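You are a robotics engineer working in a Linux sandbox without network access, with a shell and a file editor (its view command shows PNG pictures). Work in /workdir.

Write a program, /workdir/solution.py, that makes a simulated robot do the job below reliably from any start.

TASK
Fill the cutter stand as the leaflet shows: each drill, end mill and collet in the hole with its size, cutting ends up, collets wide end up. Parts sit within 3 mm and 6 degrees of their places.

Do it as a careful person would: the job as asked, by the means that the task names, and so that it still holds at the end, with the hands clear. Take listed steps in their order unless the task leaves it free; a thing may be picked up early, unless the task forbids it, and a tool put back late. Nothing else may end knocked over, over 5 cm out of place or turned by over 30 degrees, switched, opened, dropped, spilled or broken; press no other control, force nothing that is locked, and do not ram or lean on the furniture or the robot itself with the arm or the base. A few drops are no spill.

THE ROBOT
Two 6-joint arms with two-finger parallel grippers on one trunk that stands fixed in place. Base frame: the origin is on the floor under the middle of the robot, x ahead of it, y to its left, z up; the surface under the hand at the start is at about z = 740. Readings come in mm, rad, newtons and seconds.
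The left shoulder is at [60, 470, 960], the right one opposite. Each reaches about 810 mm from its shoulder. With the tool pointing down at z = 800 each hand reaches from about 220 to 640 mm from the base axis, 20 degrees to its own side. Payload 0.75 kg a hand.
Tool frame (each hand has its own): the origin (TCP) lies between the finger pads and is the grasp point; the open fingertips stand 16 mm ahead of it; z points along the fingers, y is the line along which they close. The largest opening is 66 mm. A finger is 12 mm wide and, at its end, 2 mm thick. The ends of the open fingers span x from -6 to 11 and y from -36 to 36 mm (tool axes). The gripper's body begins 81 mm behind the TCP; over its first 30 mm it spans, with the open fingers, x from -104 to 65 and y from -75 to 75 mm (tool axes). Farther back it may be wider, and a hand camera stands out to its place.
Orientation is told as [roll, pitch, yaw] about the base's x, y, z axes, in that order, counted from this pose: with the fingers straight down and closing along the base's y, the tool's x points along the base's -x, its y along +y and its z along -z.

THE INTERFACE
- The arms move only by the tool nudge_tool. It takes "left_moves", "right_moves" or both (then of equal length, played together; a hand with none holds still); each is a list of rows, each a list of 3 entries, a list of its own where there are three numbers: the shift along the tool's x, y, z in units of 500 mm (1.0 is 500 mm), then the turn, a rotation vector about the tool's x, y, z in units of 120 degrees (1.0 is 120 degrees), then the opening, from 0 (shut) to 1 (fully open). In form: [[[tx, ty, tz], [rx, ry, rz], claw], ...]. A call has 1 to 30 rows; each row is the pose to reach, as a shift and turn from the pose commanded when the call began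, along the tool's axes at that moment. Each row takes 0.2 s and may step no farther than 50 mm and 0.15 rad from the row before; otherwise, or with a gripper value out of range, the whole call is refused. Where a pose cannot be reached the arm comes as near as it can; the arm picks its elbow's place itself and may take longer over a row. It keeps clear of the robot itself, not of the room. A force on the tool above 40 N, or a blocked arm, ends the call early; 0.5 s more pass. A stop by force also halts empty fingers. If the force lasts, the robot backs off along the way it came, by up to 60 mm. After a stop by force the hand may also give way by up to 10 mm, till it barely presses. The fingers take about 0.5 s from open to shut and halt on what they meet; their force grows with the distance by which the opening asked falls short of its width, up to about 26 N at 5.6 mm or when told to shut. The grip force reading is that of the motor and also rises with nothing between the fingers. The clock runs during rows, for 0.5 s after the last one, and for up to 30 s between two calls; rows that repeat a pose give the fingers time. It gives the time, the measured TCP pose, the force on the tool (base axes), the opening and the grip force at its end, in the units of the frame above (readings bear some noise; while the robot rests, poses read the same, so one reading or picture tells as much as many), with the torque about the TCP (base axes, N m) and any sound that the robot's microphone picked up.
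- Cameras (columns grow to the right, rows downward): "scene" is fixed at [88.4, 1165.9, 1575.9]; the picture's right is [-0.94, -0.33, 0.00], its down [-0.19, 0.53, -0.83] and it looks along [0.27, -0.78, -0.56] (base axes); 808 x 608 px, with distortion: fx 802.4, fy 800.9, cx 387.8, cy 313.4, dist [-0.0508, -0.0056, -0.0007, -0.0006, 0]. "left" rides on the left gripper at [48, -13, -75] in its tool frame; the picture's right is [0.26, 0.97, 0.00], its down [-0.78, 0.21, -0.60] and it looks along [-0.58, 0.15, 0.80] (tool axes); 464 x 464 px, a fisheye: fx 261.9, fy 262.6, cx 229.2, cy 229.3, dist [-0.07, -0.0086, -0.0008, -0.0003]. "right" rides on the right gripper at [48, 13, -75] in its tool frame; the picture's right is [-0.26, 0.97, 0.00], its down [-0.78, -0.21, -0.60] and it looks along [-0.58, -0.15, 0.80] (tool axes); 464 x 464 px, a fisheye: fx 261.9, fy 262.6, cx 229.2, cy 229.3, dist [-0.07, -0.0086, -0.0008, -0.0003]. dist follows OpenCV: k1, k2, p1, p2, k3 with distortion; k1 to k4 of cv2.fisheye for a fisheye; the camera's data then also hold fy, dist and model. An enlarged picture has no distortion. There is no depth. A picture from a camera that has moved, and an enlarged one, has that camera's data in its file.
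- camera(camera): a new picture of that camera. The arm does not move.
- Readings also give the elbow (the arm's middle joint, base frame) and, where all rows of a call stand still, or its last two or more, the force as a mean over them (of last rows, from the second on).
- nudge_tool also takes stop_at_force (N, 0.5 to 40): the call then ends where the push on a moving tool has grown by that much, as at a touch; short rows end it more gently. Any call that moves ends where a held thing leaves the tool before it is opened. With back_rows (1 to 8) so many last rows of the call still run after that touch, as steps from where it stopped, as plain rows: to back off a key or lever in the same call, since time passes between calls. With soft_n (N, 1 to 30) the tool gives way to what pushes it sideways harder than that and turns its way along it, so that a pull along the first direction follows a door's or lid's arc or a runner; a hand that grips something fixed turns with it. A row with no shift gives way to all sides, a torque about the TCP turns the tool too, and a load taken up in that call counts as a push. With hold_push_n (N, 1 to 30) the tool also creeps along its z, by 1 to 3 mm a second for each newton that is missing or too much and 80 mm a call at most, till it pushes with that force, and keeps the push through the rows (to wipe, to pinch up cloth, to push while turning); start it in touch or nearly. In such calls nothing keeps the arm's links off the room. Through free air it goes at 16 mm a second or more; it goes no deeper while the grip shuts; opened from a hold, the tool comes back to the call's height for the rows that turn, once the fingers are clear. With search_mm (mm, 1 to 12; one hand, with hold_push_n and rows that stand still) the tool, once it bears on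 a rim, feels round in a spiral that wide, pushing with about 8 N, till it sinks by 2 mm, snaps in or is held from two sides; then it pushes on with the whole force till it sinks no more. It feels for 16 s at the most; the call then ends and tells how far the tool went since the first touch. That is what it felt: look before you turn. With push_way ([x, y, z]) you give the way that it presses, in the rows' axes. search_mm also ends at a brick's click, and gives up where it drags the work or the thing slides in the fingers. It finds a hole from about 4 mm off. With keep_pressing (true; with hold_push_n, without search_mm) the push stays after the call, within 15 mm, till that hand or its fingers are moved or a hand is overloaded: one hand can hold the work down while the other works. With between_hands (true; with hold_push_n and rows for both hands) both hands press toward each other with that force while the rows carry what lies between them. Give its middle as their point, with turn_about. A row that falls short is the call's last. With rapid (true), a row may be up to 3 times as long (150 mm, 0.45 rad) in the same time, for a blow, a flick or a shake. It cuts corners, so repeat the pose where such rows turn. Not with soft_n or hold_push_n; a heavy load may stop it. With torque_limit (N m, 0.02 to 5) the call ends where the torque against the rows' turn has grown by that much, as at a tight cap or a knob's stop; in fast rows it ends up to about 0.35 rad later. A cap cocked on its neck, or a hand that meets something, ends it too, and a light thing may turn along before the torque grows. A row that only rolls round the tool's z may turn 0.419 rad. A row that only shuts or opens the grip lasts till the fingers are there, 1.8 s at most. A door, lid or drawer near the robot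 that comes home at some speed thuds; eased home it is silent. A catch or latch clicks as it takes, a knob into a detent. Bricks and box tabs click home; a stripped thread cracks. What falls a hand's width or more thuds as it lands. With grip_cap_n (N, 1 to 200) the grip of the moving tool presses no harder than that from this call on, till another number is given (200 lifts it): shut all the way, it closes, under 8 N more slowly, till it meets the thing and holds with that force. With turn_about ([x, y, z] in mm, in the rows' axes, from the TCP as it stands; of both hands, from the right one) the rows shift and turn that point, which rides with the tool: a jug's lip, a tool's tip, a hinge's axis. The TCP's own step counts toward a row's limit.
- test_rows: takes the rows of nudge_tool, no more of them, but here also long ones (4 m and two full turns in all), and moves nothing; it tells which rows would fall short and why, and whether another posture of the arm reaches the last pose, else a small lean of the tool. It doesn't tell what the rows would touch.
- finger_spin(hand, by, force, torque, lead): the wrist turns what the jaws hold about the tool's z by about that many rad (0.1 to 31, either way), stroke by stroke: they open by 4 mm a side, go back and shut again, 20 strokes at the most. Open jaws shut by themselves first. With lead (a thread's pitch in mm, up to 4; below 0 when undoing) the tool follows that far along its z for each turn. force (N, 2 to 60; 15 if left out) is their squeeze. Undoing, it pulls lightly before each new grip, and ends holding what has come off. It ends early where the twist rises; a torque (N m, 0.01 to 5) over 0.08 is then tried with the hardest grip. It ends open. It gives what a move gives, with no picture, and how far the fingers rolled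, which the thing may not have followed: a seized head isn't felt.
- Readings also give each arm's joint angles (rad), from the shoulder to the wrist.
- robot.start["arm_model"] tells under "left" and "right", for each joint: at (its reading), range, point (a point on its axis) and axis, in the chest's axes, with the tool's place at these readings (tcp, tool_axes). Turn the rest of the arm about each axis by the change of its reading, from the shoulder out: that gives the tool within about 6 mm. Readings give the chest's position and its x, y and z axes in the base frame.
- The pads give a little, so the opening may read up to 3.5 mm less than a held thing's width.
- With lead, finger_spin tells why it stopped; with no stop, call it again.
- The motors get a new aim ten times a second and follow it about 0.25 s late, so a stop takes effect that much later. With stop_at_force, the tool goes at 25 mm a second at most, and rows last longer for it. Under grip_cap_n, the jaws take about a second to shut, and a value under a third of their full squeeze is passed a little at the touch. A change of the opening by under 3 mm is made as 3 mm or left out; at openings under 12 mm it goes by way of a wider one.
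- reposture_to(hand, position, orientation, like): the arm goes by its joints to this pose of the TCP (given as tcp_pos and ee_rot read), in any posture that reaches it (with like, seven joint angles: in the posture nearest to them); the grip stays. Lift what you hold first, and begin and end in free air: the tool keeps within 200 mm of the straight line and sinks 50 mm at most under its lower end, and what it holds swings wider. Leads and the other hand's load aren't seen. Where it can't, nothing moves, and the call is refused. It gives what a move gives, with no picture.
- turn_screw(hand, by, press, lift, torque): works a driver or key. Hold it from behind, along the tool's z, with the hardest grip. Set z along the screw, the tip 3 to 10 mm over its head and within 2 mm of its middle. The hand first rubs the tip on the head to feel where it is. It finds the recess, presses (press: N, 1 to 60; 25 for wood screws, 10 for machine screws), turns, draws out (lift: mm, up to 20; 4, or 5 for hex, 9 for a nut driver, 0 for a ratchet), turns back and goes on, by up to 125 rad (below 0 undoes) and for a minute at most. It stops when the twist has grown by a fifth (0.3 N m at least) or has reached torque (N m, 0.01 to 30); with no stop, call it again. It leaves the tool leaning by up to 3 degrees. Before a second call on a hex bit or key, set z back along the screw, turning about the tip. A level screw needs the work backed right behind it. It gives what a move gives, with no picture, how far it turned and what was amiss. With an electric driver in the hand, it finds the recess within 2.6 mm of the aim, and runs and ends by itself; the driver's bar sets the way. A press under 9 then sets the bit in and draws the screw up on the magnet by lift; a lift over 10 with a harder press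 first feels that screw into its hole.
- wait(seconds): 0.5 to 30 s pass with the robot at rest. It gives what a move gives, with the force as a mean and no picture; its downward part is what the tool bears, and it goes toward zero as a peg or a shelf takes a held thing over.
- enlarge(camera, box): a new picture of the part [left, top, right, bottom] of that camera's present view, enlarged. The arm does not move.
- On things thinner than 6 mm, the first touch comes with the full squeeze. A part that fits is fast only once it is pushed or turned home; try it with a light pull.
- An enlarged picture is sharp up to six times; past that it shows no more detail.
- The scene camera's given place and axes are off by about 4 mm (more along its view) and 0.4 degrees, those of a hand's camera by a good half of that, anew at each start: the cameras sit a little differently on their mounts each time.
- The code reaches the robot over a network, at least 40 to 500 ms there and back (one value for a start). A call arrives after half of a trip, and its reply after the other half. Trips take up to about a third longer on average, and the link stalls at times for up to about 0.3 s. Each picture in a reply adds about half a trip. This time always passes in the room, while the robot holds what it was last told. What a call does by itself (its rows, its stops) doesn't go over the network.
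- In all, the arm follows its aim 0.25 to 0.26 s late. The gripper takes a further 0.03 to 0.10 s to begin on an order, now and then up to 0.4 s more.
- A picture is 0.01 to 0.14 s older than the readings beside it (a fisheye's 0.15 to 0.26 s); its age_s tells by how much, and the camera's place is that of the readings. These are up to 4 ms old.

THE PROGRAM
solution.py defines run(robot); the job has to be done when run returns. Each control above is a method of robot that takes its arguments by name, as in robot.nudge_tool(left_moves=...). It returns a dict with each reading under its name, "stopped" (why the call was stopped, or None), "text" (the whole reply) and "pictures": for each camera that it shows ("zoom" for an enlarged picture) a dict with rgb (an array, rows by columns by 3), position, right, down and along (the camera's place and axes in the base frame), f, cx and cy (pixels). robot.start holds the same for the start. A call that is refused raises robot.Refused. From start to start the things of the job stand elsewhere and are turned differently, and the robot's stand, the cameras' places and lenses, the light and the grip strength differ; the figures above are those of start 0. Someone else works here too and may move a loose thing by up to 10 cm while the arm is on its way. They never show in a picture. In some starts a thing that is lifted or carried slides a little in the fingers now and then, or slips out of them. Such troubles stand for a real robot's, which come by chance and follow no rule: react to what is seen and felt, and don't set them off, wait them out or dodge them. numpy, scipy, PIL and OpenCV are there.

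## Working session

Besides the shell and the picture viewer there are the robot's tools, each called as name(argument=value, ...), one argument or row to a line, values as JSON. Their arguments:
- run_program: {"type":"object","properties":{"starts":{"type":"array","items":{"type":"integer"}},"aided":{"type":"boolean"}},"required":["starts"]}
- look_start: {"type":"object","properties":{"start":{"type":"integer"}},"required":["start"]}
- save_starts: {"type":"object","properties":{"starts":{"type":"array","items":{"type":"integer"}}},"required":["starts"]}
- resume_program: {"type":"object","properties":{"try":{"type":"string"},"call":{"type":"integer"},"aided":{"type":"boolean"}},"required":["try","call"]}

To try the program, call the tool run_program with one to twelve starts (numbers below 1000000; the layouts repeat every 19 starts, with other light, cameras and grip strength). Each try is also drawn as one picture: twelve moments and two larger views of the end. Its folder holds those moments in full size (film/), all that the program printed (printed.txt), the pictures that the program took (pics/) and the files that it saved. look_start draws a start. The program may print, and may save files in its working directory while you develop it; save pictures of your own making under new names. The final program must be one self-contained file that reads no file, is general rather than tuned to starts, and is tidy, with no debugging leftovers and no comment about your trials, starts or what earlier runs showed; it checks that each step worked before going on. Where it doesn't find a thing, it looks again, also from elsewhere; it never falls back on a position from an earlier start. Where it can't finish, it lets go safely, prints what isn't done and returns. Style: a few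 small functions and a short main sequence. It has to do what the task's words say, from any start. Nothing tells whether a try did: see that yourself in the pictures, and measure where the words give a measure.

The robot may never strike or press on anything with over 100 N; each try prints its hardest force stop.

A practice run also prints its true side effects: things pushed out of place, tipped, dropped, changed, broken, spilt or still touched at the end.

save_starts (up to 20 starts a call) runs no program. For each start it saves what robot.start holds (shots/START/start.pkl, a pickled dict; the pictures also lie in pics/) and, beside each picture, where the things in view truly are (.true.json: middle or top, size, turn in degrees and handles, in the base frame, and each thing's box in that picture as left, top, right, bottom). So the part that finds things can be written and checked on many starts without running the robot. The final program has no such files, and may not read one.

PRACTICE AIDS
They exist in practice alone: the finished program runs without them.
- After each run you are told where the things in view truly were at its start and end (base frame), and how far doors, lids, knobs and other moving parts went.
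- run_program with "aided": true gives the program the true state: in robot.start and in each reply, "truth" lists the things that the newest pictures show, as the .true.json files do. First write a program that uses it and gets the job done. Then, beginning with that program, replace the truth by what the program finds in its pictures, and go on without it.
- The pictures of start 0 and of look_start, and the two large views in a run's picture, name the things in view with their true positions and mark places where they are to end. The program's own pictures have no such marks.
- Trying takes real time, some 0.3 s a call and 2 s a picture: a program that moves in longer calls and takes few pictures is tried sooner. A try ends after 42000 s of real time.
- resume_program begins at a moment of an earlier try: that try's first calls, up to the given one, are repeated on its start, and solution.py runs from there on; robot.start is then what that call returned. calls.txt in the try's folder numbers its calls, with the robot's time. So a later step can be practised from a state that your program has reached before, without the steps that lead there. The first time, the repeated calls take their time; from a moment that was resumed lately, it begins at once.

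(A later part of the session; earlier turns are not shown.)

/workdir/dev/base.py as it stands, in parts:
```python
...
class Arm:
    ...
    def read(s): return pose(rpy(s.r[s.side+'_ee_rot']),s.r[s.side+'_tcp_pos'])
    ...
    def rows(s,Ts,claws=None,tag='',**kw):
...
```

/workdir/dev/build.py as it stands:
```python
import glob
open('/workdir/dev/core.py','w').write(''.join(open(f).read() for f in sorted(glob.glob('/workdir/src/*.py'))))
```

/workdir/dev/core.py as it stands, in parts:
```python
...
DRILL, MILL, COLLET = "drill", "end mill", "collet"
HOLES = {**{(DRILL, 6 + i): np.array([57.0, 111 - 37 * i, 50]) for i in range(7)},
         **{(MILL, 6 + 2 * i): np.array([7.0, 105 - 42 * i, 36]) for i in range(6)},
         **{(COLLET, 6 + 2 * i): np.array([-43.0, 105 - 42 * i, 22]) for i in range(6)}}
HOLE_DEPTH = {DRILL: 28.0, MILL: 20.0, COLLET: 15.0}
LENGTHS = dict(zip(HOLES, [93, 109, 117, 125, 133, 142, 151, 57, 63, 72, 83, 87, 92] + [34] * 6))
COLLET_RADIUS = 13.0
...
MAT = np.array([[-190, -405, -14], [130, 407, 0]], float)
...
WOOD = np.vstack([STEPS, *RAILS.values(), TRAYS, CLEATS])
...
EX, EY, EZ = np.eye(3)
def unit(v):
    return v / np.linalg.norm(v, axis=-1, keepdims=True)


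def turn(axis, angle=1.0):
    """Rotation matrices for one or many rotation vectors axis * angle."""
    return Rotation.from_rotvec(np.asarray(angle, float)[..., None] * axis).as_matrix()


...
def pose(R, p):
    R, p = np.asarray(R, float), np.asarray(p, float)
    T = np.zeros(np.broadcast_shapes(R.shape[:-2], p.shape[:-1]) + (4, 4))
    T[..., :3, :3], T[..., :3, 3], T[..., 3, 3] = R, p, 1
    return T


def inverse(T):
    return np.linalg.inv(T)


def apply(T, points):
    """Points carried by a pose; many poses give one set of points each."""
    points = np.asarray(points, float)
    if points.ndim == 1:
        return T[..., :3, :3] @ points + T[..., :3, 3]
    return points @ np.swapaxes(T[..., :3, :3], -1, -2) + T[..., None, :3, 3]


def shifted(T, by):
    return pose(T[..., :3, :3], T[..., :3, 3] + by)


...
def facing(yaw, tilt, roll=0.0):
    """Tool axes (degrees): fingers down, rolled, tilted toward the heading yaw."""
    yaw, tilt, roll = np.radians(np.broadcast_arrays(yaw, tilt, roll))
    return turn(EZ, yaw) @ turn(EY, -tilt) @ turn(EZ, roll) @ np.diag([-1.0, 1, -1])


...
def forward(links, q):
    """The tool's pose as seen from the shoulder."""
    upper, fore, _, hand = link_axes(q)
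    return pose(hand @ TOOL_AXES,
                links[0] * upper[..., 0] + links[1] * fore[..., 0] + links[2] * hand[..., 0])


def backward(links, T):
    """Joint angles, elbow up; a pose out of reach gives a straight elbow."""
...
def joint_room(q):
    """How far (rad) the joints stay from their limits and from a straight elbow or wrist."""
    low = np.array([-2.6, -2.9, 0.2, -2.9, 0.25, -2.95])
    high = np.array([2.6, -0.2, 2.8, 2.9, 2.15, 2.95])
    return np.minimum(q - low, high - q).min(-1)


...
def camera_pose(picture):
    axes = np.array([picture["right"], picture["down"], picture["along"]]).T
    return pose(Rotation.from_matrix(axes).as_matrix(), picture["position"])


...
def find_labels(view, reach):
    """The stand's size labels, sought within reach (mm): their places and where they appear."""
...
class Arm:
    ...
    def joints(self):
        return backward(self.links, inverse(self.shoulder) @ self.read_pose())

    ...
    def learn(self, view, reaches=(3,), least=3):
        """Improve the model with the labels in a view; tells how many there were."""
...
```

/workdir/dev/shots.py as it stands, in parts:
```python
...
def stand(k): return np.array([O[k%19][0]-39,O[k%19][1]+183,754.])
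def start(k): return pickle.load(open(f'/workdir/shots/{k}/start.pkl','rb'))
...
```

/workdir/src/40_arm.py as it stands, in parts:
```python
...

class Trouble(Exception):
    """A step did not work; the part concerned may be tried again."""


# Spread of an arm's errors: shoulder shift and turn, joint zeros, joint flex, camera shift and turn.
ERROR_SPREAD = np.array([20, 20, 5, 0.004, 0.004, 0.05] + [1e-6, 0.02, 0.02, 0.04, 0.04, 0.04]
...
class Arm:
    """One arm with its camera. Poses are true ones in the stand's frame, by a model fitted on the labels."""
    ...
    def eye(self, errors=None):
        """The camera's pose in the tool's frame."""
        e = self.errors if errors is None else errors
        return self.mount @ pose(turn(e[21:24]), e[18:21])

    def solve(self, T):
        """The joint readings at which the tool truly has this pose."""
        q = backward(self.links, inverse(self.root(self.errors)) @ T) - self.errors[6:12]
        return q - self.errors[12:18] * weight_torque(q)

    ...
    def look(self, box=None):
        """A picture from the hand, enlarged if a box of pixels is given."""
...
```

```bash
cd /workdir; cat > src/35_room.py <<'E'


# ---------------------------------------------------------------- parts and free room

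class Trouble(Exception):
    """A step did not work; it may be tried again after a new look."""


@dataclass(eq=False)
class Part:
    kind: str
    size: int
    ends: np.ndarray = None  # middles of its foot and its top; None while its place is not known
    seated: bool = False

    def __str__(self):
        return f"{self.size} mm {self.kind}"

    @property
    def hole(self):
        return HOLES[self.kind, self.size]

    @property
    def length(self):
        return LENGTHS[self.kind, self.size]

    @property
    def radius(self):
        return COLLET_RADIUS if self.kind == COLLET else self.size / 2

    def lying(self, foot, axis):
        return np.array([foot, foot + self.length * axis])

    def home(self):
        return self.lying(self.hole - HOLE_DEPTH[self.kind] * EZ, EZ)


def axis_of(ends):
    return unit(ends[1] - ends[0])


@functools.cache
def hand_balls(sign, opening):
    """Balls (x, y, z, radius) that fill the fingers, the body, the cameras and the wrist."""
    balls = []
    for back in (1.5, 4, 7, 11, 16, 22, 29, 38, 49, 62, 78):
        half, r = 5.0 + 0.3 * back, min(1.0 + 0.21 * back, 14)
        for x in np.linspace(r - half, half - r, 4 if back < 12 else 3 if back < 30 else 2):
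            balls += [(x, side * (opening / 2 + 0.05 * back + r), 16 - back, r) for side in (-1, 1)]
    balls += [(x, y, -90, 14) for x in (-27, -5, 17) for y in np.linspace(-63, 63, 7)]
    balls += [(53, -13 * sign, -82, 17), (35, -13 * sign, -92, 14)]
    balls += [(x, y, -117, 27) for x in (-55, -76, -97) for y in (-14, 14)]
    return np.array(balls + [(0, 0, z, 42) for z in (-130, -165, -200)], float)


def rod_balls(ends, radius):
    count = int(np.linalg.norm(ends[1] - ends[0]) / max(radius, 5)) + 1
    inset = radius * axis_of(ends)
    return np.c_[np.linspace(ends[0] + inset, ends[1] - inset, count), np.full(count, radius)]


def box_distance(points, boxes):
    p = points[..., None, :]
    return np.linalg.norm(np.maximum(np.maximum(boxes[:, 0] - p, p - boxes[:, 1]), 0), axis=-1).min(-1)


def rod_distance(points, ends, radius):
    offset, axis = points - ends.mean(0), axis_of(ends)
    along = offset @ axis
    across = np.sqrt(np.maximum((offset**2).sum(-1) - along**2, 0))
    return np.hypot(np.maximum(np.abs(along) - np.linalg.norm(ends[1] - ends[0]) / 2, 0),
                    np.maximum(across - radius, 0))


def clearance(T, balls, rods):
    """The least gap between balls that ride on the poses T and the table, board, leaflet and rods."""
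    p = apply(T, balls[:, :3])
    leaflet = np.maximum.reduce([0.9 * (138 + 0.48 * (p[..., 2] + 14) - p[..., 0]),
                                 np.abs(p[..., 1]) - 240, p[..., 2] - 290])
    gaps = [p[..., 2] - MAT[0, 2], box_distance(p, np.vstack([WOOD, [MAT]])), leaflet]
    gaps += [rod_distance(p, ends, radius) for ends, radius in rods]
    return (np.min(gaps, axis=0) - balls[:, 3]).min(-1)
E
python3 - <<'E'
import re
s=open('/workdir/src/40_arm.py').read()
s=s.replace('''class Trouble(Exception):
    """A step did not work; the part concerned may be tried again."""


''','')
open('/workdir/src/40_arm.py','w').write(s)
E
python3 dev/build.py; cd dev; cat >> shots.py <<'E'
class Fake:
    def __init__(s,k): s.start=start(k)
def arms(k):
    L,R=Arm(Fake(k),'left'),Arm(Fake(k),'right')
    for A in (L,R): A.base=pose(np.eye(3),-stand(k))
    return L,R
def nominal():
    P={k:Part(*k) for k in HOLES}
    for d,y in {12:0,6:-40,16:-80,10:-120,14:-160,8:-200}.items():
        p=P[MILL,d]; p.ends=p.lying(np.array([39-p.length/2,y-183,11.8+.707*d]),EX)
    for d,y in {10:361,7:396,11:431,8:466,12:501,6:536,9:571}.items():
        p=P[DRILL,d]; p.ends=p.lying(np.array([{6:-84,7:-79,8:-76,9:-74,10:-72,11:-70,12:-68.5}[d]+39-p.length/2,y-183,11.8+.707*d]),EX)
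    return P
E
cat > t3.py <<'E'
from shots import *
np.set_printoptions(precision=2,suppress=True,linewidth=200)
for k in (2,14,8,7,9):
    L,R=arms(k); P=nominal(); print('start',k,stand(k))
    for d in (9,8,7,6,12,11,10):
        p=P[DRILL,d]; rods=[(o.ends,o.radius) for o in P.values() if o is not p and o.ends is not None]
        out=[]
        for b in (20,25,30,35,40):
            lean=np.arange(-30,31,5); G=np.array([-44,p.ends[0,1],p.ends[0,2]])
            Rr=turn(EX,np.radians(lean))@facing(0,-b); T=pose(Rr,G-Rr[:,:,2]*4)
            room=joint_room(L.solve(T)); c=clearance(T,hand_balls(1,d+12),rods); i=np.argmax(np.minimum(room,.3)*10+np.minimum(c,3)-abs(lean)*.01)
            yaw=np.arange(-80,41,5); Rr=facing(yaw,90-b); T2=pose(Rr,p.home()[0]+EZ*(G[0]-p.ends[0,0])-Rr[:,:,2]*4)
            r2=np.minimum(joint_room(L.solve(T2)),joint_room(L.solve(shifted(T2,EZ*45)))); c2=clearance(T2,hand_balls(1,d+10),rods); j=np.argmax(np.minimum(r2,.3)*20+np.minimum(c2,8)-abs(yaw)*.01)
            out.append('%3d %5.2f %4.1f >%3d %5.2f %4.1f'%(lean[i],room[i],c[i],yaw[j],r2[j],c2[j]))
        print('%2d'%d,' | '.join(out)); p.ends=p.home()
E
python3 t3.py
```

```text
start 2 [409. 180. 754.]
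 9   0  0.68  4.7 >  5  0.32  7.6 |   0  0.62  4.0 >  0  0.35 16.0 |   0  0.57  3.4 >  0  0.45 15.4 |   0  0.52  2.8 >  0  0.43 14.8 |   0  0.46  2.3 >  0  0.37 14.3
 8   0  0.70  4.7 >  5  0.22  6.0 |   0  0.65  4.0 >  5  0.30  9.9 |   0  0.59  3.4 >  0  0.34 11.0 |   0  0.54  2.8 >  0  0.39 10.4 |   0  0.48  2.3 >  0  0.33  9.4
 7   0  0.68  4.2 >-80  0.34 12.4 |   0  0.63  4.0 >-70  0.31 13.0 |   0  0.58  3.4 >  5  0.30 10.4 |   0  0.52  2.8 >  0  0.36 11.3 |   0  0.46  2.3 >  5  0.35  8.2
 6   0  0.69  3.4 >-80  0.33 10.7 |   0  0.63  3.5 >-70  0.30 10.0 |   0  0.58  3.4 >-65  0.34  9.4 |   0  0.52  2.8 >  5  0.31  8.8 |   0  0.47  2.3 >  5  0.30  8.3
12   0  0.70  4.7 >  0  0.39 14.5 |   0  0.65  4.0 >  0  0.42 22.8 |   0  0.60  3.4 >  0  0.45 22.9 |   0  0.54  2.8 >  0  0.47 22.3 |   0  0.49  2.3 >  0  0.49 21.8
11   0  0.70  4.7 >  0  0.45  9.5 |   0  0.65  4.0 >  0  0.48  8.9 |   0  0.59  3.4 >  0  0.51  8.2 |   0  0.54  2.8 > -5  0.43  9.2 |   0  0.48  2.3 > -5  0.38  8.4
10   0  0.67  4.7 >  0  0.37 10.1 |   0  0.62  4.0 >  0  0.46  9.8 |   0  0.56  3.4 >  0  0.54  9.1 |   0  0.51  2.8 >  0  0.47  8.5 |   0  0.45  2.3 >  0  0.41  7.6
start 14 [559. 130. 754.]
 9   0  0.32  4.7 >-10  0.32  9.0 |   0  0.25  4.0 > -5  0.32 16.0 |   0  0.17  3.4 >  0  0.31 15.4 |   0  0.08  2.8 >  0  0.32 14.8 |   5 -0.01  2.3 >  0  0.32 14.3
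 8   0  0.31  4.7 > -5  0.34  7.6 |   0  0.24  4.0 >  0  0.35 11.6 |   0  0.17  3.4 >  0  0.32 11.0 |   0  0.08  2.8 >  5  0.35  8.4 |   0 -0.03  2.3 >  0  0.27  9.4
 7  -5  0.28  3.2 >-65  0.30 11.2 |  -5  0.21  3.3 >  0  0.34 12.5 |  -5  0.13  3.4 >  5  0.36 10.4 |  -5  0.03  2.8 >  5  0.32  9.3 |  -5 -0.09  2.3 >  5  0.29  8.2
 6   0  0.32  3.4 >-45  0.31  8.9 |   0  0.25  3.5 >  0  0.32 10.0 |   0  0.18  3.4 >  5  0.31  9.4 |   0  0.09  2.8 > 10  0.35  8.0 |   0 -0.01  2.3 >-55  0.32  8.3
12   0  0.33  4.7 >-20  0.16 13.8 |   0  0.26  4.0 >-20  0.15 22.1 |   0  0.18  3.4 >-15  0.15 22.9 |   0  0.10  2.8 >-20  0.17 22.3 |   0 -0.00  2.3 >-25  0.18 21.8
11   0  0.30  4.7 >-15  0.22 12.1 |  -5  0.24  4.0 >-15  0.21 12.5 |  -5  0.16  3.4 >-10  0.21 11.1 | -10  0.07  2.8 >-10  0.21 10.6 | -10 -0.03  2.3 >-15  0.23 11.2
10 -15  0.27  3.5 >-10  0.26  7.7 | -15  0.20  3.5 > -5  0.25  9.0 | -15  0.12  3.4 > -5  0.26  8.5 | -20  0.03  2.8 > -5  0.27  7.6 | -20 -0.10  2.3 >  0  0.23  7.6
start 8 [459. -20. 754.]
 9   0  0.56  4.7 >-20  0.24  7.6 |   0  0.51  4.0 >-20  0.27 15.5 |   0  0.46  3.4 >-20  0.28 15.4 |   0  0.40  2.8 >-20  0.27 14.8 |   0  0.34  2.3 >-20  0.28 14.3
 8   0  0.47  4.7 >-15  0.29  7.1 |   0  0.42  4.0 >-15  0.32 14.0 |   0  0.36  3.4 >-10  0.31 13.4 |   0  0.30  2.8 >-10  0.32 12.8 |   0  0.24  2.3 >-10  0.32 12.3
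 7   0  0.38  4.2 >-65  0.37 11.2 |   0  0.32  4.0 >  0  0.30 12.5 |  -5  0.29  3.4 >  0  0.32 11.9 |  -5  0.22  2.8 >  0  0.34 11.3 |  -5  0.15  2.3 >  0  0.35 10.3
 6   0  0.54  3.4 >-65  0.34 10.7 |   0  0.48  3.5 >  0  0.37 10.0 |   0  0.43  3.4 >  0  0.40  9.4 |   0  0.37  2.8 >  0  0.42  8.8 |   0  0.31  2.3 >  0  0.43  8.3
12   0  0.52  4.7 >-35  0.01 10.4 |   0  0.46  4.0 >-35  0.01 11.2 |   0  0.41  3.4 >-35 -0.00 10.6 |   0  0.35  2.8 >-35 -0.05 11.3 |  -5  0.30  2.3 >  0 -0.20 21.8
11   0  0.44  4.7 >-30  0.11  8.7 |   0  0.38  4.0 >-30  0.12 13.8 |   0  0.32  3.4 >-30  0.12 12.6 | -10  0.30  2.8 >-30  0.11  8.0 | -20  0.25  2.3 >-25  0.04  9.8
10   0  0.32  4.7 >-10  0.06  7.7 | -10  0.32  4.0 >-10  0.08  7.3 | -15  0.27  3.4 > -5  0.02  8.5 | -20  0.22  2.8 > -5  0.02  7.6 | -20  0.15  2.3 > -5 -0.01  6.5
start 7 [509.  30. 754.]
 9   0  0.46  4.7 >-15  0.25  8.5 |   0  0.40  4.0 >-15  0.27 16.0 |   0  0.34  3.4 >-15  0.26 15.4 |   0  0.28  2.8 >-10  0.26 14.8 |   0  0.21  2.3 >-15  0.27 14.3
 8   0  0.40  4.7 >-10  0.29  7.6 |   0  0.34  4.0 >-10  0.31 14.0 |  -5  0.29  3.4 > -5  0.30 12.7 |  -5  0.22  2.7 > -5  0.31 11.9 |   0  0.13  2.3 > -5  0.32 11.2
 7   0  0.32  4.2 >-65  0.34 11.2 |  -5  0.28  3.3 >  0  0.33 12.5 |  -5  0.21  3.4 >  0  0.35 11.9 |  -5  0.13  2.8 >  0  0.36 11.3 |  -5  0.04  2.3 >  0  0.37 10.3
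 6   0  0.45  3.4 >-55  0.31  8.9 |   0  0.39  3.5 >  0  0.38 10.0 |   0  0.32  3.4 >  0  0.41  9.4 |  -5  0.26  2.8 >  0  0.36  8.8 |  -5  0.19  2.3 >  0  0.33  8.3
12   0  0.43  4.7 >-30  0.04 11.5 |   0  0.37  4.0 >-30  0.05 19.3 |   0  0.31  3.4 >-35  0.06 10.6 | -10  0.26  2.8 >-35  0.04 11.3 | -10  0.19  2.3 >-35 -0.01  9.9
11   0  0.37  4.7 >-25  0.13 10.0 |   0  0.31  4.0 >-25  0.14 13.6 | -15  0.28  3.4 >-25  0.15 13.5 | -15  0.21  2.8 >-25  0.14 13.3 | -20  0.14  2.3 >-25  0.11  9.8
10 -10  0.31  4.3 >-10  0.13  7.7 | -15  0.26  3.5 >-10  0.14  7.3 | -15  0.19  3.4 > -5  0.10  8.5 | -20  0.13  2.8 > -5  0.10  7.6 | -20  0.04  2.3 > -5  0.09  6.5
start 9 [409.  30. 754.]
 9   0  0.69  4.7 > -5  0.32  9.0 |   0  0.64  4.0 >  0  0.32 16.0 |   0  0.59  3.4 >  0  0.34 15.4 |   0  0.53  2.8 >  0  0.36 14.8 |   0  0.48  2.3 >  0  0.38 14.3
 8   0  0.63  4.7 > -5  0.39  7.6 |   0  0.58  4.0 >  0  0.39 11.6 |   0  0.53  3.4 >  0  0.42 11.0 |   0  0.48  2.8 >  0  0.44 10.4 |   0  0.42  2.3 >  0  0.46  9.4
 7   0  0.56  4.2 >-75  0.34 13.3 |   0  0.51  4.0 >  0  0.46 12.5 |   0  0.46  3.4 >  0  0.49 11.9 |   0  0.40  2.8 >  0  0.51 11.3 |   0  0.35  2.3 >  0  0.46 10.3
 6   0  0.68  3.4 >-75  0.31 10.7 |   0  0.62  3.5 >  0  0.44 10.0 |   0  0.57  3.4 >  0  0.54  9.4 |   0  0.52  2.8 >  0  0.47  8.8 |   0  0.46  2.3 >  0  0.41  8.3
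12   0  0.67  4.7 >-30  0.24 11.5 |   0  0.61  4.0 >-30  0.25 19.3 |   0  0.56  3.4 >-25  0.24 22.9 |   0  0.51  2.8 >-25  0.24 22.3 |   0  0.45  2.3 >-30  0.26 17.2
11   0  0.60  4.7 >-30  0.31  8.7 |   0  0.55  4.0 >-25  0.32 13.6 |   0  0.50  3.4 >-20  0.31 13.0 |   0  0.45  2.8 >-20  0.31 12.6 |   0  0.39  2.3 >-20  0.31 12.3
10   0  0.52  4.7 >-10  0.28  7.7 |   0  0.47  4.0 > -5  0.27  9.0 |   0  0.42  3.4 > -5  0.29  8.5 |   0  0.36  2.8 > -5  0.31  7.6 |   0  0.30  2.3 >  0  0.28  7.6
```

```bash
cd /workdir/dev; cat > t4.py <<'E'
from shots import *
np.set_printoptions(precision=2,suppress=True,linewidth=200)
print(start(8)['arm_model']['left']['range'],start(8)['arm_model']['left']['at'],start(8)['arm_model']['left']['axis'])
L,R=arms(8); print(L.joints()); P=nominal(); p=P[DRILL,12]
for d in (6,7,8,9): P[DRILL,d].ends=P[DRILL,d].home()
rods=[(o.ends,o.radius) for o in P.values() if o is not p and o.ends is not None]
for th in (65,60,55):
  for yaw in (-30,-35,-40,-45,-60,-65,-70,-75):
    Rr=facing(yaw,th); T2=pose(Rr,p.home()[0]+EZ*62-Rr[:,2]*4)
    print(th,yaw,L.solve(T2),L.solve(shifted(T2,EZ*32)),clearance(T2,hand_balls(1,22),rods).round(1))
E
python3 t4.py
```

```text
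[[-3.05433, 3.05433], [-1.81514, 1.22173], [0.0, 0.0], [0.03491, 3.10669], [-3.05433, 3.05433], [-1.8326, 2.19911], [-3.05433, 3.05433]] [0.90757, 0.30247, 0.0, 1.20096, 0.0007, 1.6612, 0.90338] [[0.0, 0.0, -1.0], [0.788, 0.6156, 0.0], [0.0, 0.0, 0.0], [0.788, 0.6156, 0.0], [-0.6142, 0.7862, -0.0674], [0.7881, 0.6156, -0.0008], [0.0148, -0.0177, 0.9997]]
[-0.91 -1.07  1.01 -0.    1.66 -0.9 ]
65 -30 [-1.04 -0.17  0.46  1.2   0.5  -1.39] [-1.04 -0.23  0.48  1.12  0.52 -1.3 ] 19.4
65 -35 [-1.02 -0.21  0.56  1.25  0.39 -1.41] [-1.02 -0.28  0.57  1.15  0.41 -1.29] 11.2
65 -40 [-0.99 -0.24  0.62  1.29  0.28 -1.41] [-0.99 -0.31  0.63  1.14  0.29 -1.25] 3.7
65 -45 [-0.97 -0.26  0.66  1.3   0.17 -1.37] [-0.97 -0.33  0.67  1.04  0.19 -1.11] -2.3
65 -60 [-0.88 -0.27  0.66 -1.29  0.16  1.36] [-0.88 -0.33  0.67 -1.02  0.18  1.08] -10.1
65 -65 [-0.85 -0.25  0.63 -1.3   0.26  1.41] [-0.85 -0.31  0.64 -1.13  0.28  1.24] -8.9
65 -70 [-0.83 -0.22  0.57 -1.26  0.37  1.41] [-0.83 -0.28  0.58 -1.15  0.39  1.29] -5.9
65 -75 [-0.8  -0.18  0.48 -1.21  0.49  1.39] [-0.8  -0.24  0.49 -1.13  0.51  1.3 ] -14.4
60 -30 [-1.04 -0.14  0.36  0.92  0.57 -1.11] [-1.04 -0.2   0.36  0.85  0.6  -1.03] 17.7
60 -35 [-1.01 -0.2   0.47  0.9   0.45 -1.06] [-1.01 -0.25  0.47  0.82  0.48 -0.97] 10.9
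60 -40 [-0.99 -0.23  0.54  0.83  0.34 -0.95] [-0.99 -0.29  0.54  0.73  0.38 -0.84] 4.8
60 -45 [-0.96 -0.25  0.58  0.66  0.25 -0.73] [-0.96 -0.31  0.58  0.55  0.3  -0.62] -3.0
60 -60 [-0.88 -0.25  0.59 -0.62  0.24  0.69] [-0.88 -0.31  0.59 -0.52  0.29  0.58] -8.8
60 -65 [-0.86 -0.24  0.55 -0.82  0.33  0.93] [-0.86 -0.29  0.55 -0.72  0.37  0.82] -6.7
60 -70 [-0.83 -0.2   0.48 -0.9   0.43  1.05] [-0.83 -0.26  0.48 -0.81  0.47  0.96] -6.5
60 -75 [-0.81 -0.15  0.38 -0.92  0.55  1.1 ] [-0.81 -0.21  0.38 -0.85  0.58  1.03] -16.1
55 -30 [-1.03 -0.07  0.15  0.66  0.7  -0.84] [-1.03 -0.11  0.13  0.62  0.76 -0.78] 17.9
55 -35 [-1.01 -0.15  0.33  0.63  0.57 -0.79] [-1.01 -0.2   0.32  0.58  0.62 -0.73] 11.3
55 -40 [-0.98 -0.2   0.42  0.54  0.47 -0.65] [-0.98 -0.25  0.41  0.48  0.52 -0.59] 3.7
55 -45 [-0.96 -0.22  0.47  0.37  0.4  -0.45] [-0.96 -0.27  0.46  0.33  0.45 -0.4 ] -2.4
55 -60 [-0.89 -0.22  0.47 -0.35  0.39  0.42] [-0.89 -0.27  0.46 -0.31  0.45  0.37] -6.5
55 -65 [-0.86 -0.2   0.42 -0.52  0.46  0.63] [-0.86 -0.25  0.41 -0.47  0.51  0.57] -3.8
55 -70 [-0.84 -0.16  0.34 -0.62  0.55  0.77] [-0.84 -0.21  0.33 -0.57  0.6   0.71] -5.4
55 -75 [-0.82 -0.08  0.19 -0.66  0.68  0.84] [-0.82 -0.13  0.17 -0.62  0.73  0.78] -14.0
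```

```bash
cd /workdir; cat runs/006_start9/out.txt | head -30; cd dev; cat > t5.py <<'E'
from shots import *
import time,core
np.set_printoptions(precision=2,suppress=True,linewidth=200)
Lg=pickle.load(open('../runs/006_start9/log.pkl','rb'))
print(Lg['calls'][0][2]['text']); 
class F: pass
for side in ('right','left'):
    r=F(); r.start=Lg['start']; A=Arm(r,side); A.base=pose(turn(EZ,0.026),-stand(9)+[12,-20,2])
    pics=[c[2] for c in Lg['calls'] if c[0]=='camera' and c[1]['camera']==side][:8]
    for i,rep in enumerate(pics):
        r.camera=lambda camera:rep; v=A.look(); t=time.time()
        p,s=find_labels(v,30 if i<2 else 12)
        print(side,i,len(p),np.median(s-p,0) if len(p) else '',np.ptp(s-p,axis=0) if len(p) else '',[ (A.learn(v,(rc,))) for rc in (30 if i<2 else 12,8,4,2)],A.errors[18:21],round(time.time()-t,1))
p=pics[0]['pictures']['left']; print({k:v for k,v in p.items() if k!='rgb'})
E
python3 t5.py
```

```text
right 0 18 [ 8.75 -8.8   0.  ] 9 [-0.04 -0.14  0.17] [-6.28  7.22 -7.72]
right 1 15 [ 0.92 -5.88  0.  ] 5 [-0.13  0.29  2.19] [-2.38  2.78  3.19]
right 2 18 [3.92 2.02 0.  ] 7 [-1.32  0.85  2.89] [-3.09 -5.29 -2.84]
right 3 13 [0.37 1.61 0.  ] 14 [-2.18  2.35  0.92] [ 0.71  2.63 -1.62]
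right 4 10 [ 0.03 -0.26  0.  ] 10 [-2.14  2.66  1.05] [-2.08  3.8  -1.83]
right 5 14 [ 0.11 -0.2   0.  ] 15 [-2.32  2.4   1.56] [1.4  1.9  1.52]
right 6 11 [-0.03 -0.15  0.  ] 11 [-2.33  2.58  1.4 ] [-1.61 -0.97 -6.34]
right 7 6 [0.05 0.13 0.  ] 6 [-2.34  2.56  1.47] [ 1.08 -3.6   1.95]
left 0 17 [15.9  -0.24  0.  ] 8 [ 0.11 -0.12 -0.26] [-11.72   3.37   0.5 ]
left 1 11 [-3.81 -7.18  0.  ] 0 [-0.73 -0.88 -2.51] [3.7  2.86 2.14]
left 2 15 [ 1.77 -0.68  0.  ] 0 [ 0.42  0.56 -2.43] [-0.31 -2.51  0.39]
left 3 10 [ 0.56 -1.28  0.  ] 10 [-0.07 -0.73 -2.27] [-1.95  0.68 -0.08]
left 4 7 [2.82 1.55 0.  ] 7 [ 0.32 -0.12 -4.15] [ 1.78  0.6  -5.51]
left 5 10 [-0.34  0.28  0.  ] 10 [ 0.16  0.01 -5.  ] [ 1.21 -3.33 -0.85]
left 6 8 [-0.16  0.42  0.  ] 9 [ 0.05 -0.17 -5.03] [-0.04  0.56  0.88]
left 7 3 [-0.21 -0.2   0.  ] 0 [ 0.05 -0.17 -5.03] [ 0.76 -0.4  -0.54]
swing [ 3.96 -0.64 21.63] [-1.   -0.78  1.47  1.51  0.58 -1.88] [[2.4, -1.1, -3.3, -0.1, -2.2, 7.1], [4.7, 6.7, 5.7, 1.8, -0.4, 3.4]]
   5 [-0.01  1.29 -1.25] [ 0.21 -0.25  0.29] [ -1.2   2.5   2.9   9.4   7.8 -10.6] [1.0, 1.4, 3.4]
   5 [-1.26  0.67 -2.89] [-0.01  0.44  0.47] [ -2.    3.7   0.1 -11.2   4.   -0.3] [-2.7, 0.8, -3.6]
   5 [-0.73 -0.24 -2.37] [0.3  0.31 0.  ] [ -1.3   4.3  -2.7 -10.8   0.9  10.5] [-0.2, -2.4, -2.6]
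   2 [-0.5  -0.51  0.14] [0.09 0.27 0.02] [ -0.9  -0.3  -3.4 -14.8  -0.1  14. ] [-0.6, 0.7, 3.2]
   0 [-0.39 -0.24  0.22] [0.06 0.16 0.09] [ -1.   -0.4  -2.3 -10.7   1.5   9.1] [-0.9, -0.6, 4.0]
   -3 [ 0.58 -0.35  1.36] [-0.16  0.04 -0.29] [ 2.6 -3.2  0.3  0.6 -7.2  3.1] [-1.1, -1.2, 2.9]
   -6 [-1.11 -0.78 -0.25] [-0.1   0.15 -0.27] [-0.9 -1.4  2.3  0.8 -4.9 -0.9] [1.3, 0.8, 3.6]
   -16 [ 0.15 -0.19  0.2 ] [-0.08 -0.21 -0.06] [-0.2  0.4  1.3 10.   0.7 -9.2] [-3.7, 5.0, 3.5]
   -26 [ 0.16  0.09 -1.09] [ 0.15 -0.06  0.06] [-0.4  3.3 -1.5  1.   2.6 -0.3] [-4.6, 6.8, 3.5]
swing [-0.15  0.35 13.74] [-1.08 -0.61  1.12  1.27  0.69 -1.63] [[-0.7, 4.8, -2.9, -2.0, 4.1, 5.0], [5.3, 9.0, 5.6, 3.2, 1.7, 6.6]]
   5 [-0.15  0.22 -0.  ] [0.25 0.18 0.1 ] [ -0.3   0.6  -3.7 -10.7   4.5  11.7] [-1.9, 2.9, 3.7]
   5 [ 0.72 -0.84  0.43] [-0.22  0.05 -0.11] [ 1.4  1.  -3.5 -2.  -4.   1.7] [4.0, -8.1, -3.3]
   5 [ 0.72  0.94 -0.71] [-0.09 -0.18 -0.03] [  1.8  -0.5   5.8  12.   -3.9 -11.7] [6.5, -9.6, -3.0]
t: 3.8
left_tcp_pos: [327.8, 470.2, 1049.1]
left_ee_rot: [-0.014, 0.006, 0.0]
left_wrist_force: [7.8, -1.0, 2.9]
left_mean force: [7.6, -1.36, 2.77]
left_wrist_torque: [0.05, -0.15, 0.13]
left_finger_gap: 66.0
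left_grip_force: 0.0
left_joint angles: [-0.01, -0.297, 0.0, 1.918, 0.012, 1.525, -0.012]
left_elbow: [29.1, 470.1, 1263.9]
right_tcp_pos: [358.1, -214.6, 1018.7]
right_ee_rot: [-0.014, 0.016, 0.004]
right_wrist_force: [0.9, 0.9, 0.9]
right_mean force: [1.51, 0.87, 0.37]
right_wrist_torque: [-0.04, 0.06, -0.02]
right_finger_gap: 66.0
right_grip_force: 0.1
right_joint angles: [0.709, 0.133, 0.0, 1.541, 0.0, 1.491, 0.703]
right_elbow: [135.0, -406.1, 1249.8]
left joints allow a turn about the tool's z of: [2.967, -2.967]
chest position: [-0.2, 0.1, 960.2]
chest axes: [[1.0, 0.0, 0.0], [0.0, 1.0, 0.0], [0.0, 0.0, 1.0]]
right 0 17 [ 13.39 -14.     0.  ] [4.95 3.93 0.  ] [17, 10, 9, 10] [ 0.08 -0.21 -0.02] 0.3
right 1 15 [-0.93 -6.33  0.  ] [3.53 3.38 0.  ] [15, 5, 5, 5] [-0.8   0.82  4.  ] 0.3
right 2 18 [1.52 2.01 0.  ] [0.71 3.52 0.  ] [18, 7, 7, 7] [-1.79  1.34  2.72] 0.2
right 3 15 [0.5  1.41 0.  ] [1.11 1.65 0.  ] [15, 14, 14, 14] [-2.43  2.53  0.96] 0.2
right 4 19 [-0.09 -0.14  0.  ] [0.36 0.81 0.  ] [19, 10, 10, 10] [-2.32  2.92  0.9 ] 0.2
right 5 17 [ 0.11 -0.29  0.  ] [0.59 0.44 0.  ] [17, 15, 15, 15] [-2.46  2.38  1.55] 0.2
right 6 16 [ 0.07 -0.05  0.  ] [0.45 0.47 0.  ] [16, 11, 11, 11] [-2.41  2.59  1.33] 0.2
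right 7 17 [ 0.13 -0.11  0.  ] [0.51 1.96 0.  ] [17, 7, 7, 7] [-2.43  2.55  1.33] 0.2
left 0 17 [20.29 -4.9   0.  ] [4.37 5.55 0.  ] [17, 8, 8, 8] [ 0.23 -0.12 -0.22] 0.3
left 1 11 [-4.26 -7.23  0.  ] [1.95 3.3  0.  ] [11, 0, 0, 0] [-0.92 -1.17 -4.07] 0.2
left 2 15 [ 2.25 -0.3   0.  ] [0.78 1.02 0.  ] [15, 3, 3, 3] [-0.22  0.12 -4.9 ] 0.2
left 3 15 [ 0.05 -0.15  0.  ] [0.25 0.89 0.  ] [15, 10, 10, 10] [-0.1   0.34 -5.16] 0.2
left 4 16 [-0.14  0.35  0.  ] [0.67 1.27 0.  ] [16, 6, 7, 7] [ 0.16  0.29 -6.05] 0.2
left 5 13 [-0.15 -0.6   0.  ] [0.27 0.86 0.  ] [13, 10, 10, 10] [-0.02 -0.12 -5.43] 0.2
left 6 19 [-0.33 -0.02  0.  ] [0.37 0.74 0.  ] [19, 8, 9, 9] [-0.18 -0.27 -5.57] 0.2
left 7 17 [ 0.26 -0.09  0.  ] [0.59 1.27 0.  ] [17, 3, 3, 3] [-0.15 -0.17 -5.65] 0.2
{'position': array([ 341. ,   24.8, 1040.4]), 'right': array([-0.09,  1.  ,  0.01]), 'down': array([0.8 , 0.07, 0.6 ]), 'along': array([ 0.6 ,  0.06, -0.8 ]), 'f': 261.9, 'cx': 229.2, 'cy': 229.3, 'fy': 262.6, 'dist': array([-0.07, -0.01, -0.  , -0.  ]), 'model': 'fisheye', 'age_s': 0.212}
```

```bash
cd /workdir/dev; cat > t6.py <<'E'
from shots import *
np.set_printoptions(precision=1,suppress=True,linewidth=220)
Lg=pickle.load(open('../runs/006_start9/log.pkl','rb'))
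class F: pass
r=F(); r.start=Lg['start']; A=Arm(r,'left')
C=forward(A.links,A.command); rows=[]
def J(rep):
    j=np.array(rep['left_joint angles'])[[0,1,3,4,5,6]]; return j*[-1,1,1,1,1,1]
j0=J(r.start)-A.joints(); print(j0*1000)
for n,kw,rep in Lg['calls']:
    if n=='nudge_tool' and 'left_moves' in kw:
        m=kw['left_moves'][-1]; C=C@pose(turn(np.radians(np.array(m[1])*120)),np.array(m[0])*500); A.reply=rep
        rows.append((backward(A.links,C),A.joints(),J(rep)-j0,len(kw['left_moves'])))
prev=rows[-41]
for r_ in rows[-40:]:
    c,q,j,n=r_
    print(n,'dc',(c-prev[0])*1000,'dq',(q-prev[1])*1000,'lag',(q-c)*1000,'j-q',(j-q)*1000); prev=r_
E
python3 t6.py
```

```text
[   0.3 1375.5  195.3   -0.     0.4 1504.2]
8 dc [ -41.    71.2 -291.9 -237.5  121.6  296.9] dq [ -44.7   75.6 -291.4 -220.   124.3  275.1] lag [ 4.   1.9 -1.7  3.7  7.4 -3. ] j-q [   -0.5    -1.5    -0.1 -2188.2     0.2  1346.7]
5 dc [ 13.5  11.5  15.7  24.6 -12.2 -37.4] dq [  2.8  11.9  -0.7  16.3  -6.2 -21.4] lag [ -6.6   2.3 -18.1  -4.7  13.4  13. ] j-q [   -1.3    -1.4     0.6 -2223.5    -0.6  1393.1]
3 dc [  0.3 -18.    5.2   0.   -5.5  -1.2] dq [ 1.6 -0.2  7.1  1.2 -8.7 -2.9] lag [ -5.3  20.  -16.2  -3.4  10.3  11.3] j-q [   -0.9     0.8    -1.5 -2224.7     1.1  1397. ]
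3 dc [-11.7  -1.6   0.5  -7.7  -0.2  14.3] dq [ -0.3   1.6   0.1 -10.9  -2.7  13. ] lag [  6.   23.2 -16.6  -6.6   7.8  10. ] j-q [   -0.6    -0.7     2.5 -2202.9    -0.2  1372. ]
3 dc [ -0.4  22.9   1.8  14.3  -2.1 -22.1] dq [ -0.2  -1.3   4.9  12.5  -5.3 -12. ] lag [  6.3  -1.1 -13.5  -8.4   4.5  20.1] j-q [   -0.4     0.6    -0.4 -2228.4     0.1  1395. ]
3 dc [ -0.3   4.4 -12.6   5.1   0.2  -8.5] dq [ -0.4   6.3  -1.4   9.9  -0.4 -14.7] lag [ 6.1  0.9 -2.3 -3.5  4.  13.9] j-q [    0.     -0.7     1.  -2246.3     0.4  1423.8]
3 dc [-0.   4.5 13.7  4.   0.  -6.9] dq [-1.3  5.5  1.   7.   5.3 -9.7] lag [  4.8   1.9 -15.   -0.6   9.3  11.1] j-q [   -0.7    -1.2     0.1 -2260.2     0.2  1443.5]
3 dc [11.8  4.4  1.   3.6 -6.  -6.1] dq [  3.1   2.7   2.   -2.3 -10.4   0.3] lag [ -3.9   0.2 -14.   -6.6   4.9  17.5] j-q [    0.2     0.1    -0.9 -2255.9     0.5  1443.2]
5 dc [-11.9  17.2   1.6  19.1  -7.8 -26.3] dq [ -1.1  18.6   2.2  22.9  -6.5 -28.8] lag [  7.    1.6 -13.5  -2.7   6.2  14.9] j-q [   -0.8     0.5    -1.1 -2299.9     1.   1498. ]
5 dc [ -0.4  17.3   0.   17.1  -8.2 -24.4] dq [ -0.6  17.2  -1.5  15.2  -4.8 -21.3] lag [  6.8   1.5 -15.   -4.6   9.6  18. ] j-q [   -0.2    -0.8     0.4 -2333.1    -1.2  1544.3]
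6 dc [ -4.3 -69.3 -60.5 -91.   51.3 132. ] dq [ -4.  -42.7 -46.6 -93.1  44.4 125.4] lag [ 7.1 28.  -1.1 -6.7  2.7 11.4] j-q [   -0.2    -0.     -0.  -2146.      0.4  1290.9]
4 dc [ -0.2  34.6  17.4  20.3 -12.6 -37. ] dq [ -0.    7.3   1.9  15.  -10.9 -25.9] lag [  7.2   0.8 -16.6 -12.    4.4  22.5] j-q [   -1.2    -0.4     0.1 -2178.      2.3  1344.7]
3 dc [-0.2  0.5  1.3  3.6  3.8 -2.9] dq [-0.3 -0.3  4.2  6.3 -1.  -7.9] lag [  7.1   0.  -13.7  -9.3  -0.3  17.6] j-q [   -0.9    -0.1    -2.1 -2189.3     1.3  1359.6]
3 dc [ -0.    0.5 -13.7   0.4   1.9  10. ] dq [-0.4  2.1 -3.8  3.8  2.9  2.2] lag [ 6.7  1.6 -3.8 -5.9  0.6  9.8] j-q [   -0.5    -0.2     1.6 -2199.1    -1.6  1355.4]
4 dc [  0.    4.4  14.4   4.3  -7.2 -16.7] dq [ -0.8   7.    2.6   4.6   0.9 -12.1] lag [  5.9   4.2 -15.7  -5.6   8.8  14.4] j-q [    0.3    -0.1     0.1 -2204.8    -2.5  1378.5]
3 dc [11.6 -0.   1.3  2.8 -3.5 -3.1] dq [ 0.7 -0.6  2.2  5.1 -6.7 -1.3] lag [ -4.9   3.7 -14.8  -3.2   5.5  16.2] j-q [   -0.5     0.4    -0.1 -2216.9     1.3  1382.8]
4 dc [ 0.2  6.8  1.   4.  -2.2 -7.2] dq [  0.1   3.4   4.5  12.4  -3.7 -16.2] lag [ -5.    0.2 -11.3   5.2   4.1   7.1] j-q [   -0.6     0.1     0.4 -2240.3    -0.1  1415.1]
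4 dc [ -0.    5.6 -11.2   5.   -1.9  -0.3] dq [ 0.2  7.  -4.9 -2.8  6.2  0.7] lag [-4.8  1.5 -5.1 -2.6 12.2  8.1] j-q [   -0.8     0.1    -1.7 -2235.5     0.8  1412.4]
6 dc [  0.   16.7  13.3  13.9 -11.4 -27.9] dq [ -0.2  14.4   7.3  22.2 -15.9 -35.4] lag [ -5.   -0.8 -11.1   5.7   7.7   0.5] j-q [   -0.6    -2.3     2.  -2280.8    -1.4  1484.8]
6 dc [  0.   18.3  -8.7  14.1  -8.4 -18.4] dq [  0.4  24.6 -10.6   0.3  -1.6  -1.3] lag [ -4.6   5.6 -13.   -8.1  14.6  17.6] j-q [   -0.     -0.9     0.6 -2281.1     0.2  1488.2]
13 dc [ 171.4 -511.3  795.1  437.3 -222.2 -427.5] dq [ 170.4 -499.5  797.7  441.1 -231.4 -443.8] lag [ -5.6  17.4 -10.4  -4.3   5.3   1.4] j-q [   -0.4    -0.4    -0.1 -3162.2    -0.4  2373. ]
6 dc [  0.7  51.1   1.7  45.1  12.8 -41. ] dq [  0.6  26.5   4.5  39.9   8.1 -35.2] lag [-5.6 -7.2 -7.6 -9.5  0.6  7.1] j-q [   -1.     -0.9     0.4 -3243.1     0.5  2445.2]
3 dc [-0.   2.6 -5.1  2.9 -9.5 -2.6] dq [ -0.1   4.5   1.   14.9  -5.2 -10.1] lag [-5.7 -5.2 -1.5  2.5  4.9 -0.4] j-q [    1.     -1.4    -0.6 -3271.      0.6  2462.3]
3 dc [  0.  -23.9  -2.6  -1.7   6.9   4.2] dq [ 2.1 -2.5 -0.1 -0.1 -2.4  1.9] lag [-3.6 16.2  1.   4.1 -4.4 -2.7] j-q [   -0.     -0.9    -0.5 -3268.9    -3.   2455.4]
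3 dc [-11.9  30.   -0.7   9.9   2.2 -16.7] dq [-2.3  6.4 -2.8 -8.8  6.9  2.6] lag [  5.9  -7.4  -1.  -14.6   0.3  16.6] j-q [    1.2    -2.4     2.3 -3258.2    -2.9  2457.8]
3 dc [ 12.    5.1   7.9  13.8  -7.9 -16. ] dq [  1.4   4.3   2.4  22.8  -5.  -20.3] lag [-4.7 -8.1 -6.6 -5.5  3.2 12.3] j-q [   -0.2    -0.7    -0.1 -3299.     -0.9  2495.1]
4 dc [-11.8   7.3  -6.5  11.9   7.2 -16.2] dq [ 0.2  6.2 -0.5 -5.2  0.1  2.4] lag [  7.3  -9.2  -0.6 -22.6  -3.9  30.8] j-q [   -0.4     0.1     0.4 -3291.8     1.   2492.8]
4 dc [ -0.6   7.5   7.1  18.3   1.5 -22.2] dq [ -3.6   7.6   0.4  26.2   5.5 -34.4] lag [  4.4  -9.2  -7.3 -14.7   0.2  18.6] j-q [   -0.8    -0.5    -0.  -3344.     -1.5  2561.2]
5 dc [ 12.   23.3   1.7  42.1  -5.  -48.4] dq [  2.   23.3   5.   65.6  -1.8 -67.3] lag [-5.7 -9.2 -4.   8.8  3.3 -0.3] j-q [   -0.8    -1.7    -1.  -3467.5    -1.7  2689.5]
6 dc [  0.2  23.7  -6.1  31.9   8.6 -40. ] dq [  1.3  24.4  -1.6  31.6   0.6 -39.2] lag [-4.5 -8.6  0.5  8.4 -4.7  0.5] j-q [   -0.1    -1.1     0.6 -3537.1    -0.3  2773.7]
6 dc [  28.8 -156.5   66.7 -103.   -32.3  147.2] dq [  27.3 -132.4   56.9 -115.2  -25.6  145.9] lag [-6.  15.5 -9.3 -3.8  2.  -0.8] j-q [   -0.4    -1.7     1.7 -3304.9    -0.8  2479.8]
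6 dc [  0.5  47.8   6.1  50.    8.6 -63. ] dq [  0.9  24.8   4.8  46.1   6.5 -51.3] lag [ -5.6  -7.5 -10.5  -7.7  -0.1  10.9] j-q [    0.7    -0.5     1.9 -3398.     -2.3  2585. ]
3 dc [ -0.  -24.7   1.3   3.4  -6.2  -1.8] dq [ 0.5 -0.9  2.6  6.7 -3.1 -4.8] lag [-5.2 16.3 -9.2 -4.4  3.   7.9] j-q [    0.2    -1.6     1.2 -3413.7    -1.1  2594.8]
3 dc [-11.1  -0.2   0.1   0.   -0.   10.1] dq [ 0.  -0.3  0.3  1.5 -1.1  0.9] lag [ 5.9 16.1 -9.  -2.8  1.9 -1.2] j-q [    0.2    -1.3     1.  -3417.3    -0.   2593.9]
3 dc [ -0.2  31.1   1.   13.8   5.4 -25.5] dq [ 0.2  6.5  2.1 -0.3  0.5 -3.2] lag [  6.3  -8.5  -8.  -16.9  -3.   21. ] j-q [   -2.     -0.8    -0.1 -3415.     -0.5  2599.1]
3 dc [ -0.2   4.8  -7.4  14.3   1.3 -15.9] dq [ -0.7   2.8  -0.1  20.    0.6 -19.8] lag [  5.9 -10.5  -0.7 -11.1  -3.7  17.1] j-q [   -1.3    -1.5    -0.  -3456.     -1.2  2639.9]
4 dc [ -0.    7.9   8.4  14.3   1.5 -16.9] dq [ -0.9  11.1   2.4  28.2   8.2 -38.7] lag [ 5.  -7.2 -6.7  2.8  3.  -4.7] j-q [   -0.4    -0.7     1.5 -3514.2    -2.4  2716.6]
3 dc [11.6  6.3 -7.1  8.9 -4.9  0.8] dq [ 3.   6.2  1.5 13.  -8.8  2.7] lag [-3.6 -7.2  1.9  6.9 -0.9 -2.8] j-q [   -1.4    -0.9     0.1 -3532.2    -0.6  2706.9]
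5 dc [-11.7  23.4   0.4  39.7   7.9 -59.8] dq [ -4.5  22.5  -2.   24.2  12.  -41.8] lag [ 3.6 -8.1 -0.5 -8.7  3.3 15.2] j-q [    0.1    -1.4     2.1 -3587.4    -1.6  2794.8]
5 dc [ 11.   24.4   9.1  45.1   3.3 -52. ] dq [  1.6  24.2   1.7  43.5   0.1 -49.7] lag [ -5.8  -8.3  -7.8 -10.2   0.   17.6] j-q [   -0.5    -0.6     0.4 -3674.9    -1.7  2894.4]
```

```bash
cd /workdir/dev; cat > t6.py <<'E'
from shots import *
np.set_printoptions(precision=1,suppress=True,linewidth=220)
Lg=pickle.load(open('../runs/006_start9/log.pkl','rb'))
class F: pass
r=F(); r.start=Lg['start']; A=Arm(r,'left')
C=forward(A.links,A.command); rows=[]
def J(rep):
    j=np.array(rep['left_joint angles'])[[0,1,3,4,5,6]]; return j*[-1,1,1,-1,1,-1]
j0=J(r.start)-A.joints(); print(j0*1000)
for n,kw,rep in Lg['calls']:
    if n=='nudge_tool' and 'left_moves' in kw:
        m=kw['left_moves'][-1]; C=C@pose(turn(np.radians(np.array(m[1])*120)),np.array(m[0])*500); A.reply=rep
        rows.append((backward(A.links,C),A.joints(),J(rep)-j0,len(kw['left_moves'])))
    if n in('camera','enlarge') and kw['camera']=='left':
        p=list(rep['pictures'].values())[0]; qc=backward(A.links,inverse(A.shoulder)@camera_pose(p)@inverse(A.mount)); q0=A.joints(); old=A.reply; A.reply=rep
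        print(n,'cam-q',(qc-q0)*1000,'again',(A.joints()-q0)*1000,'j-cam',(J(rep)-j0-qc)*1000, (J(rep)-J(old))*1000)
prev=rows[-31]
for r_ in rows[-30:]:
    c,q,j,n=r_
    print(n,'dc',(c-prev[0])*1000,'dj',(j-prev[2])*1000,'lag',(j-c)*1000,'j-q',(j-q)*1000); prev=r_
print(np.std([r_[2]-r_[1] for r_ in rows],0)*1000,np.mean([r_[2]-r_[1] for r_ in rows],0)*1000)
np.set_printoptions(precision=6); print(p['position'],p['right'],rep['left_tcp_pos'],rep['left_ee_rot'])
E
python3 t6.py
```

```text
[   0.3 1375.5  195.3   -0.     0.4    0.2]Traceback (most recent call last):
  File "/workdir/dev/t6.py", line 16, in <module>
    print(n,'cam-q',(qc-q0)*1000,'again',(A.joints()-q0)*1000,'j-cam',(J(rep)-j0-qc)*1000, (J(rep)-J(old))*1000)
                                          ~~~~~~~~^^
  File "/workdir/dev/core.py", line 422, in joints
    return backward(self.links, inverse(self.shoulder) @ self.read_pose())
                                                         ~~~~~~~~~~~~~~^^
  File "/workdir/dev/core.py", line 418, in read_pose
    R = Rotation.from_euler("xyz", self.reading("ee_rot")).as_matrix()
                                   ~~~~~~~~~~~~^^^^^^^^^^
  File "/workdir/dev/core.py", line 415, in reading
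    return self.reply[f"{self.side}_{name}"]
           ~~~~~~~~~~^^^^^^^^^^^^^^^^^^^^^^^
KeyError: 'left_ee_rot'
```

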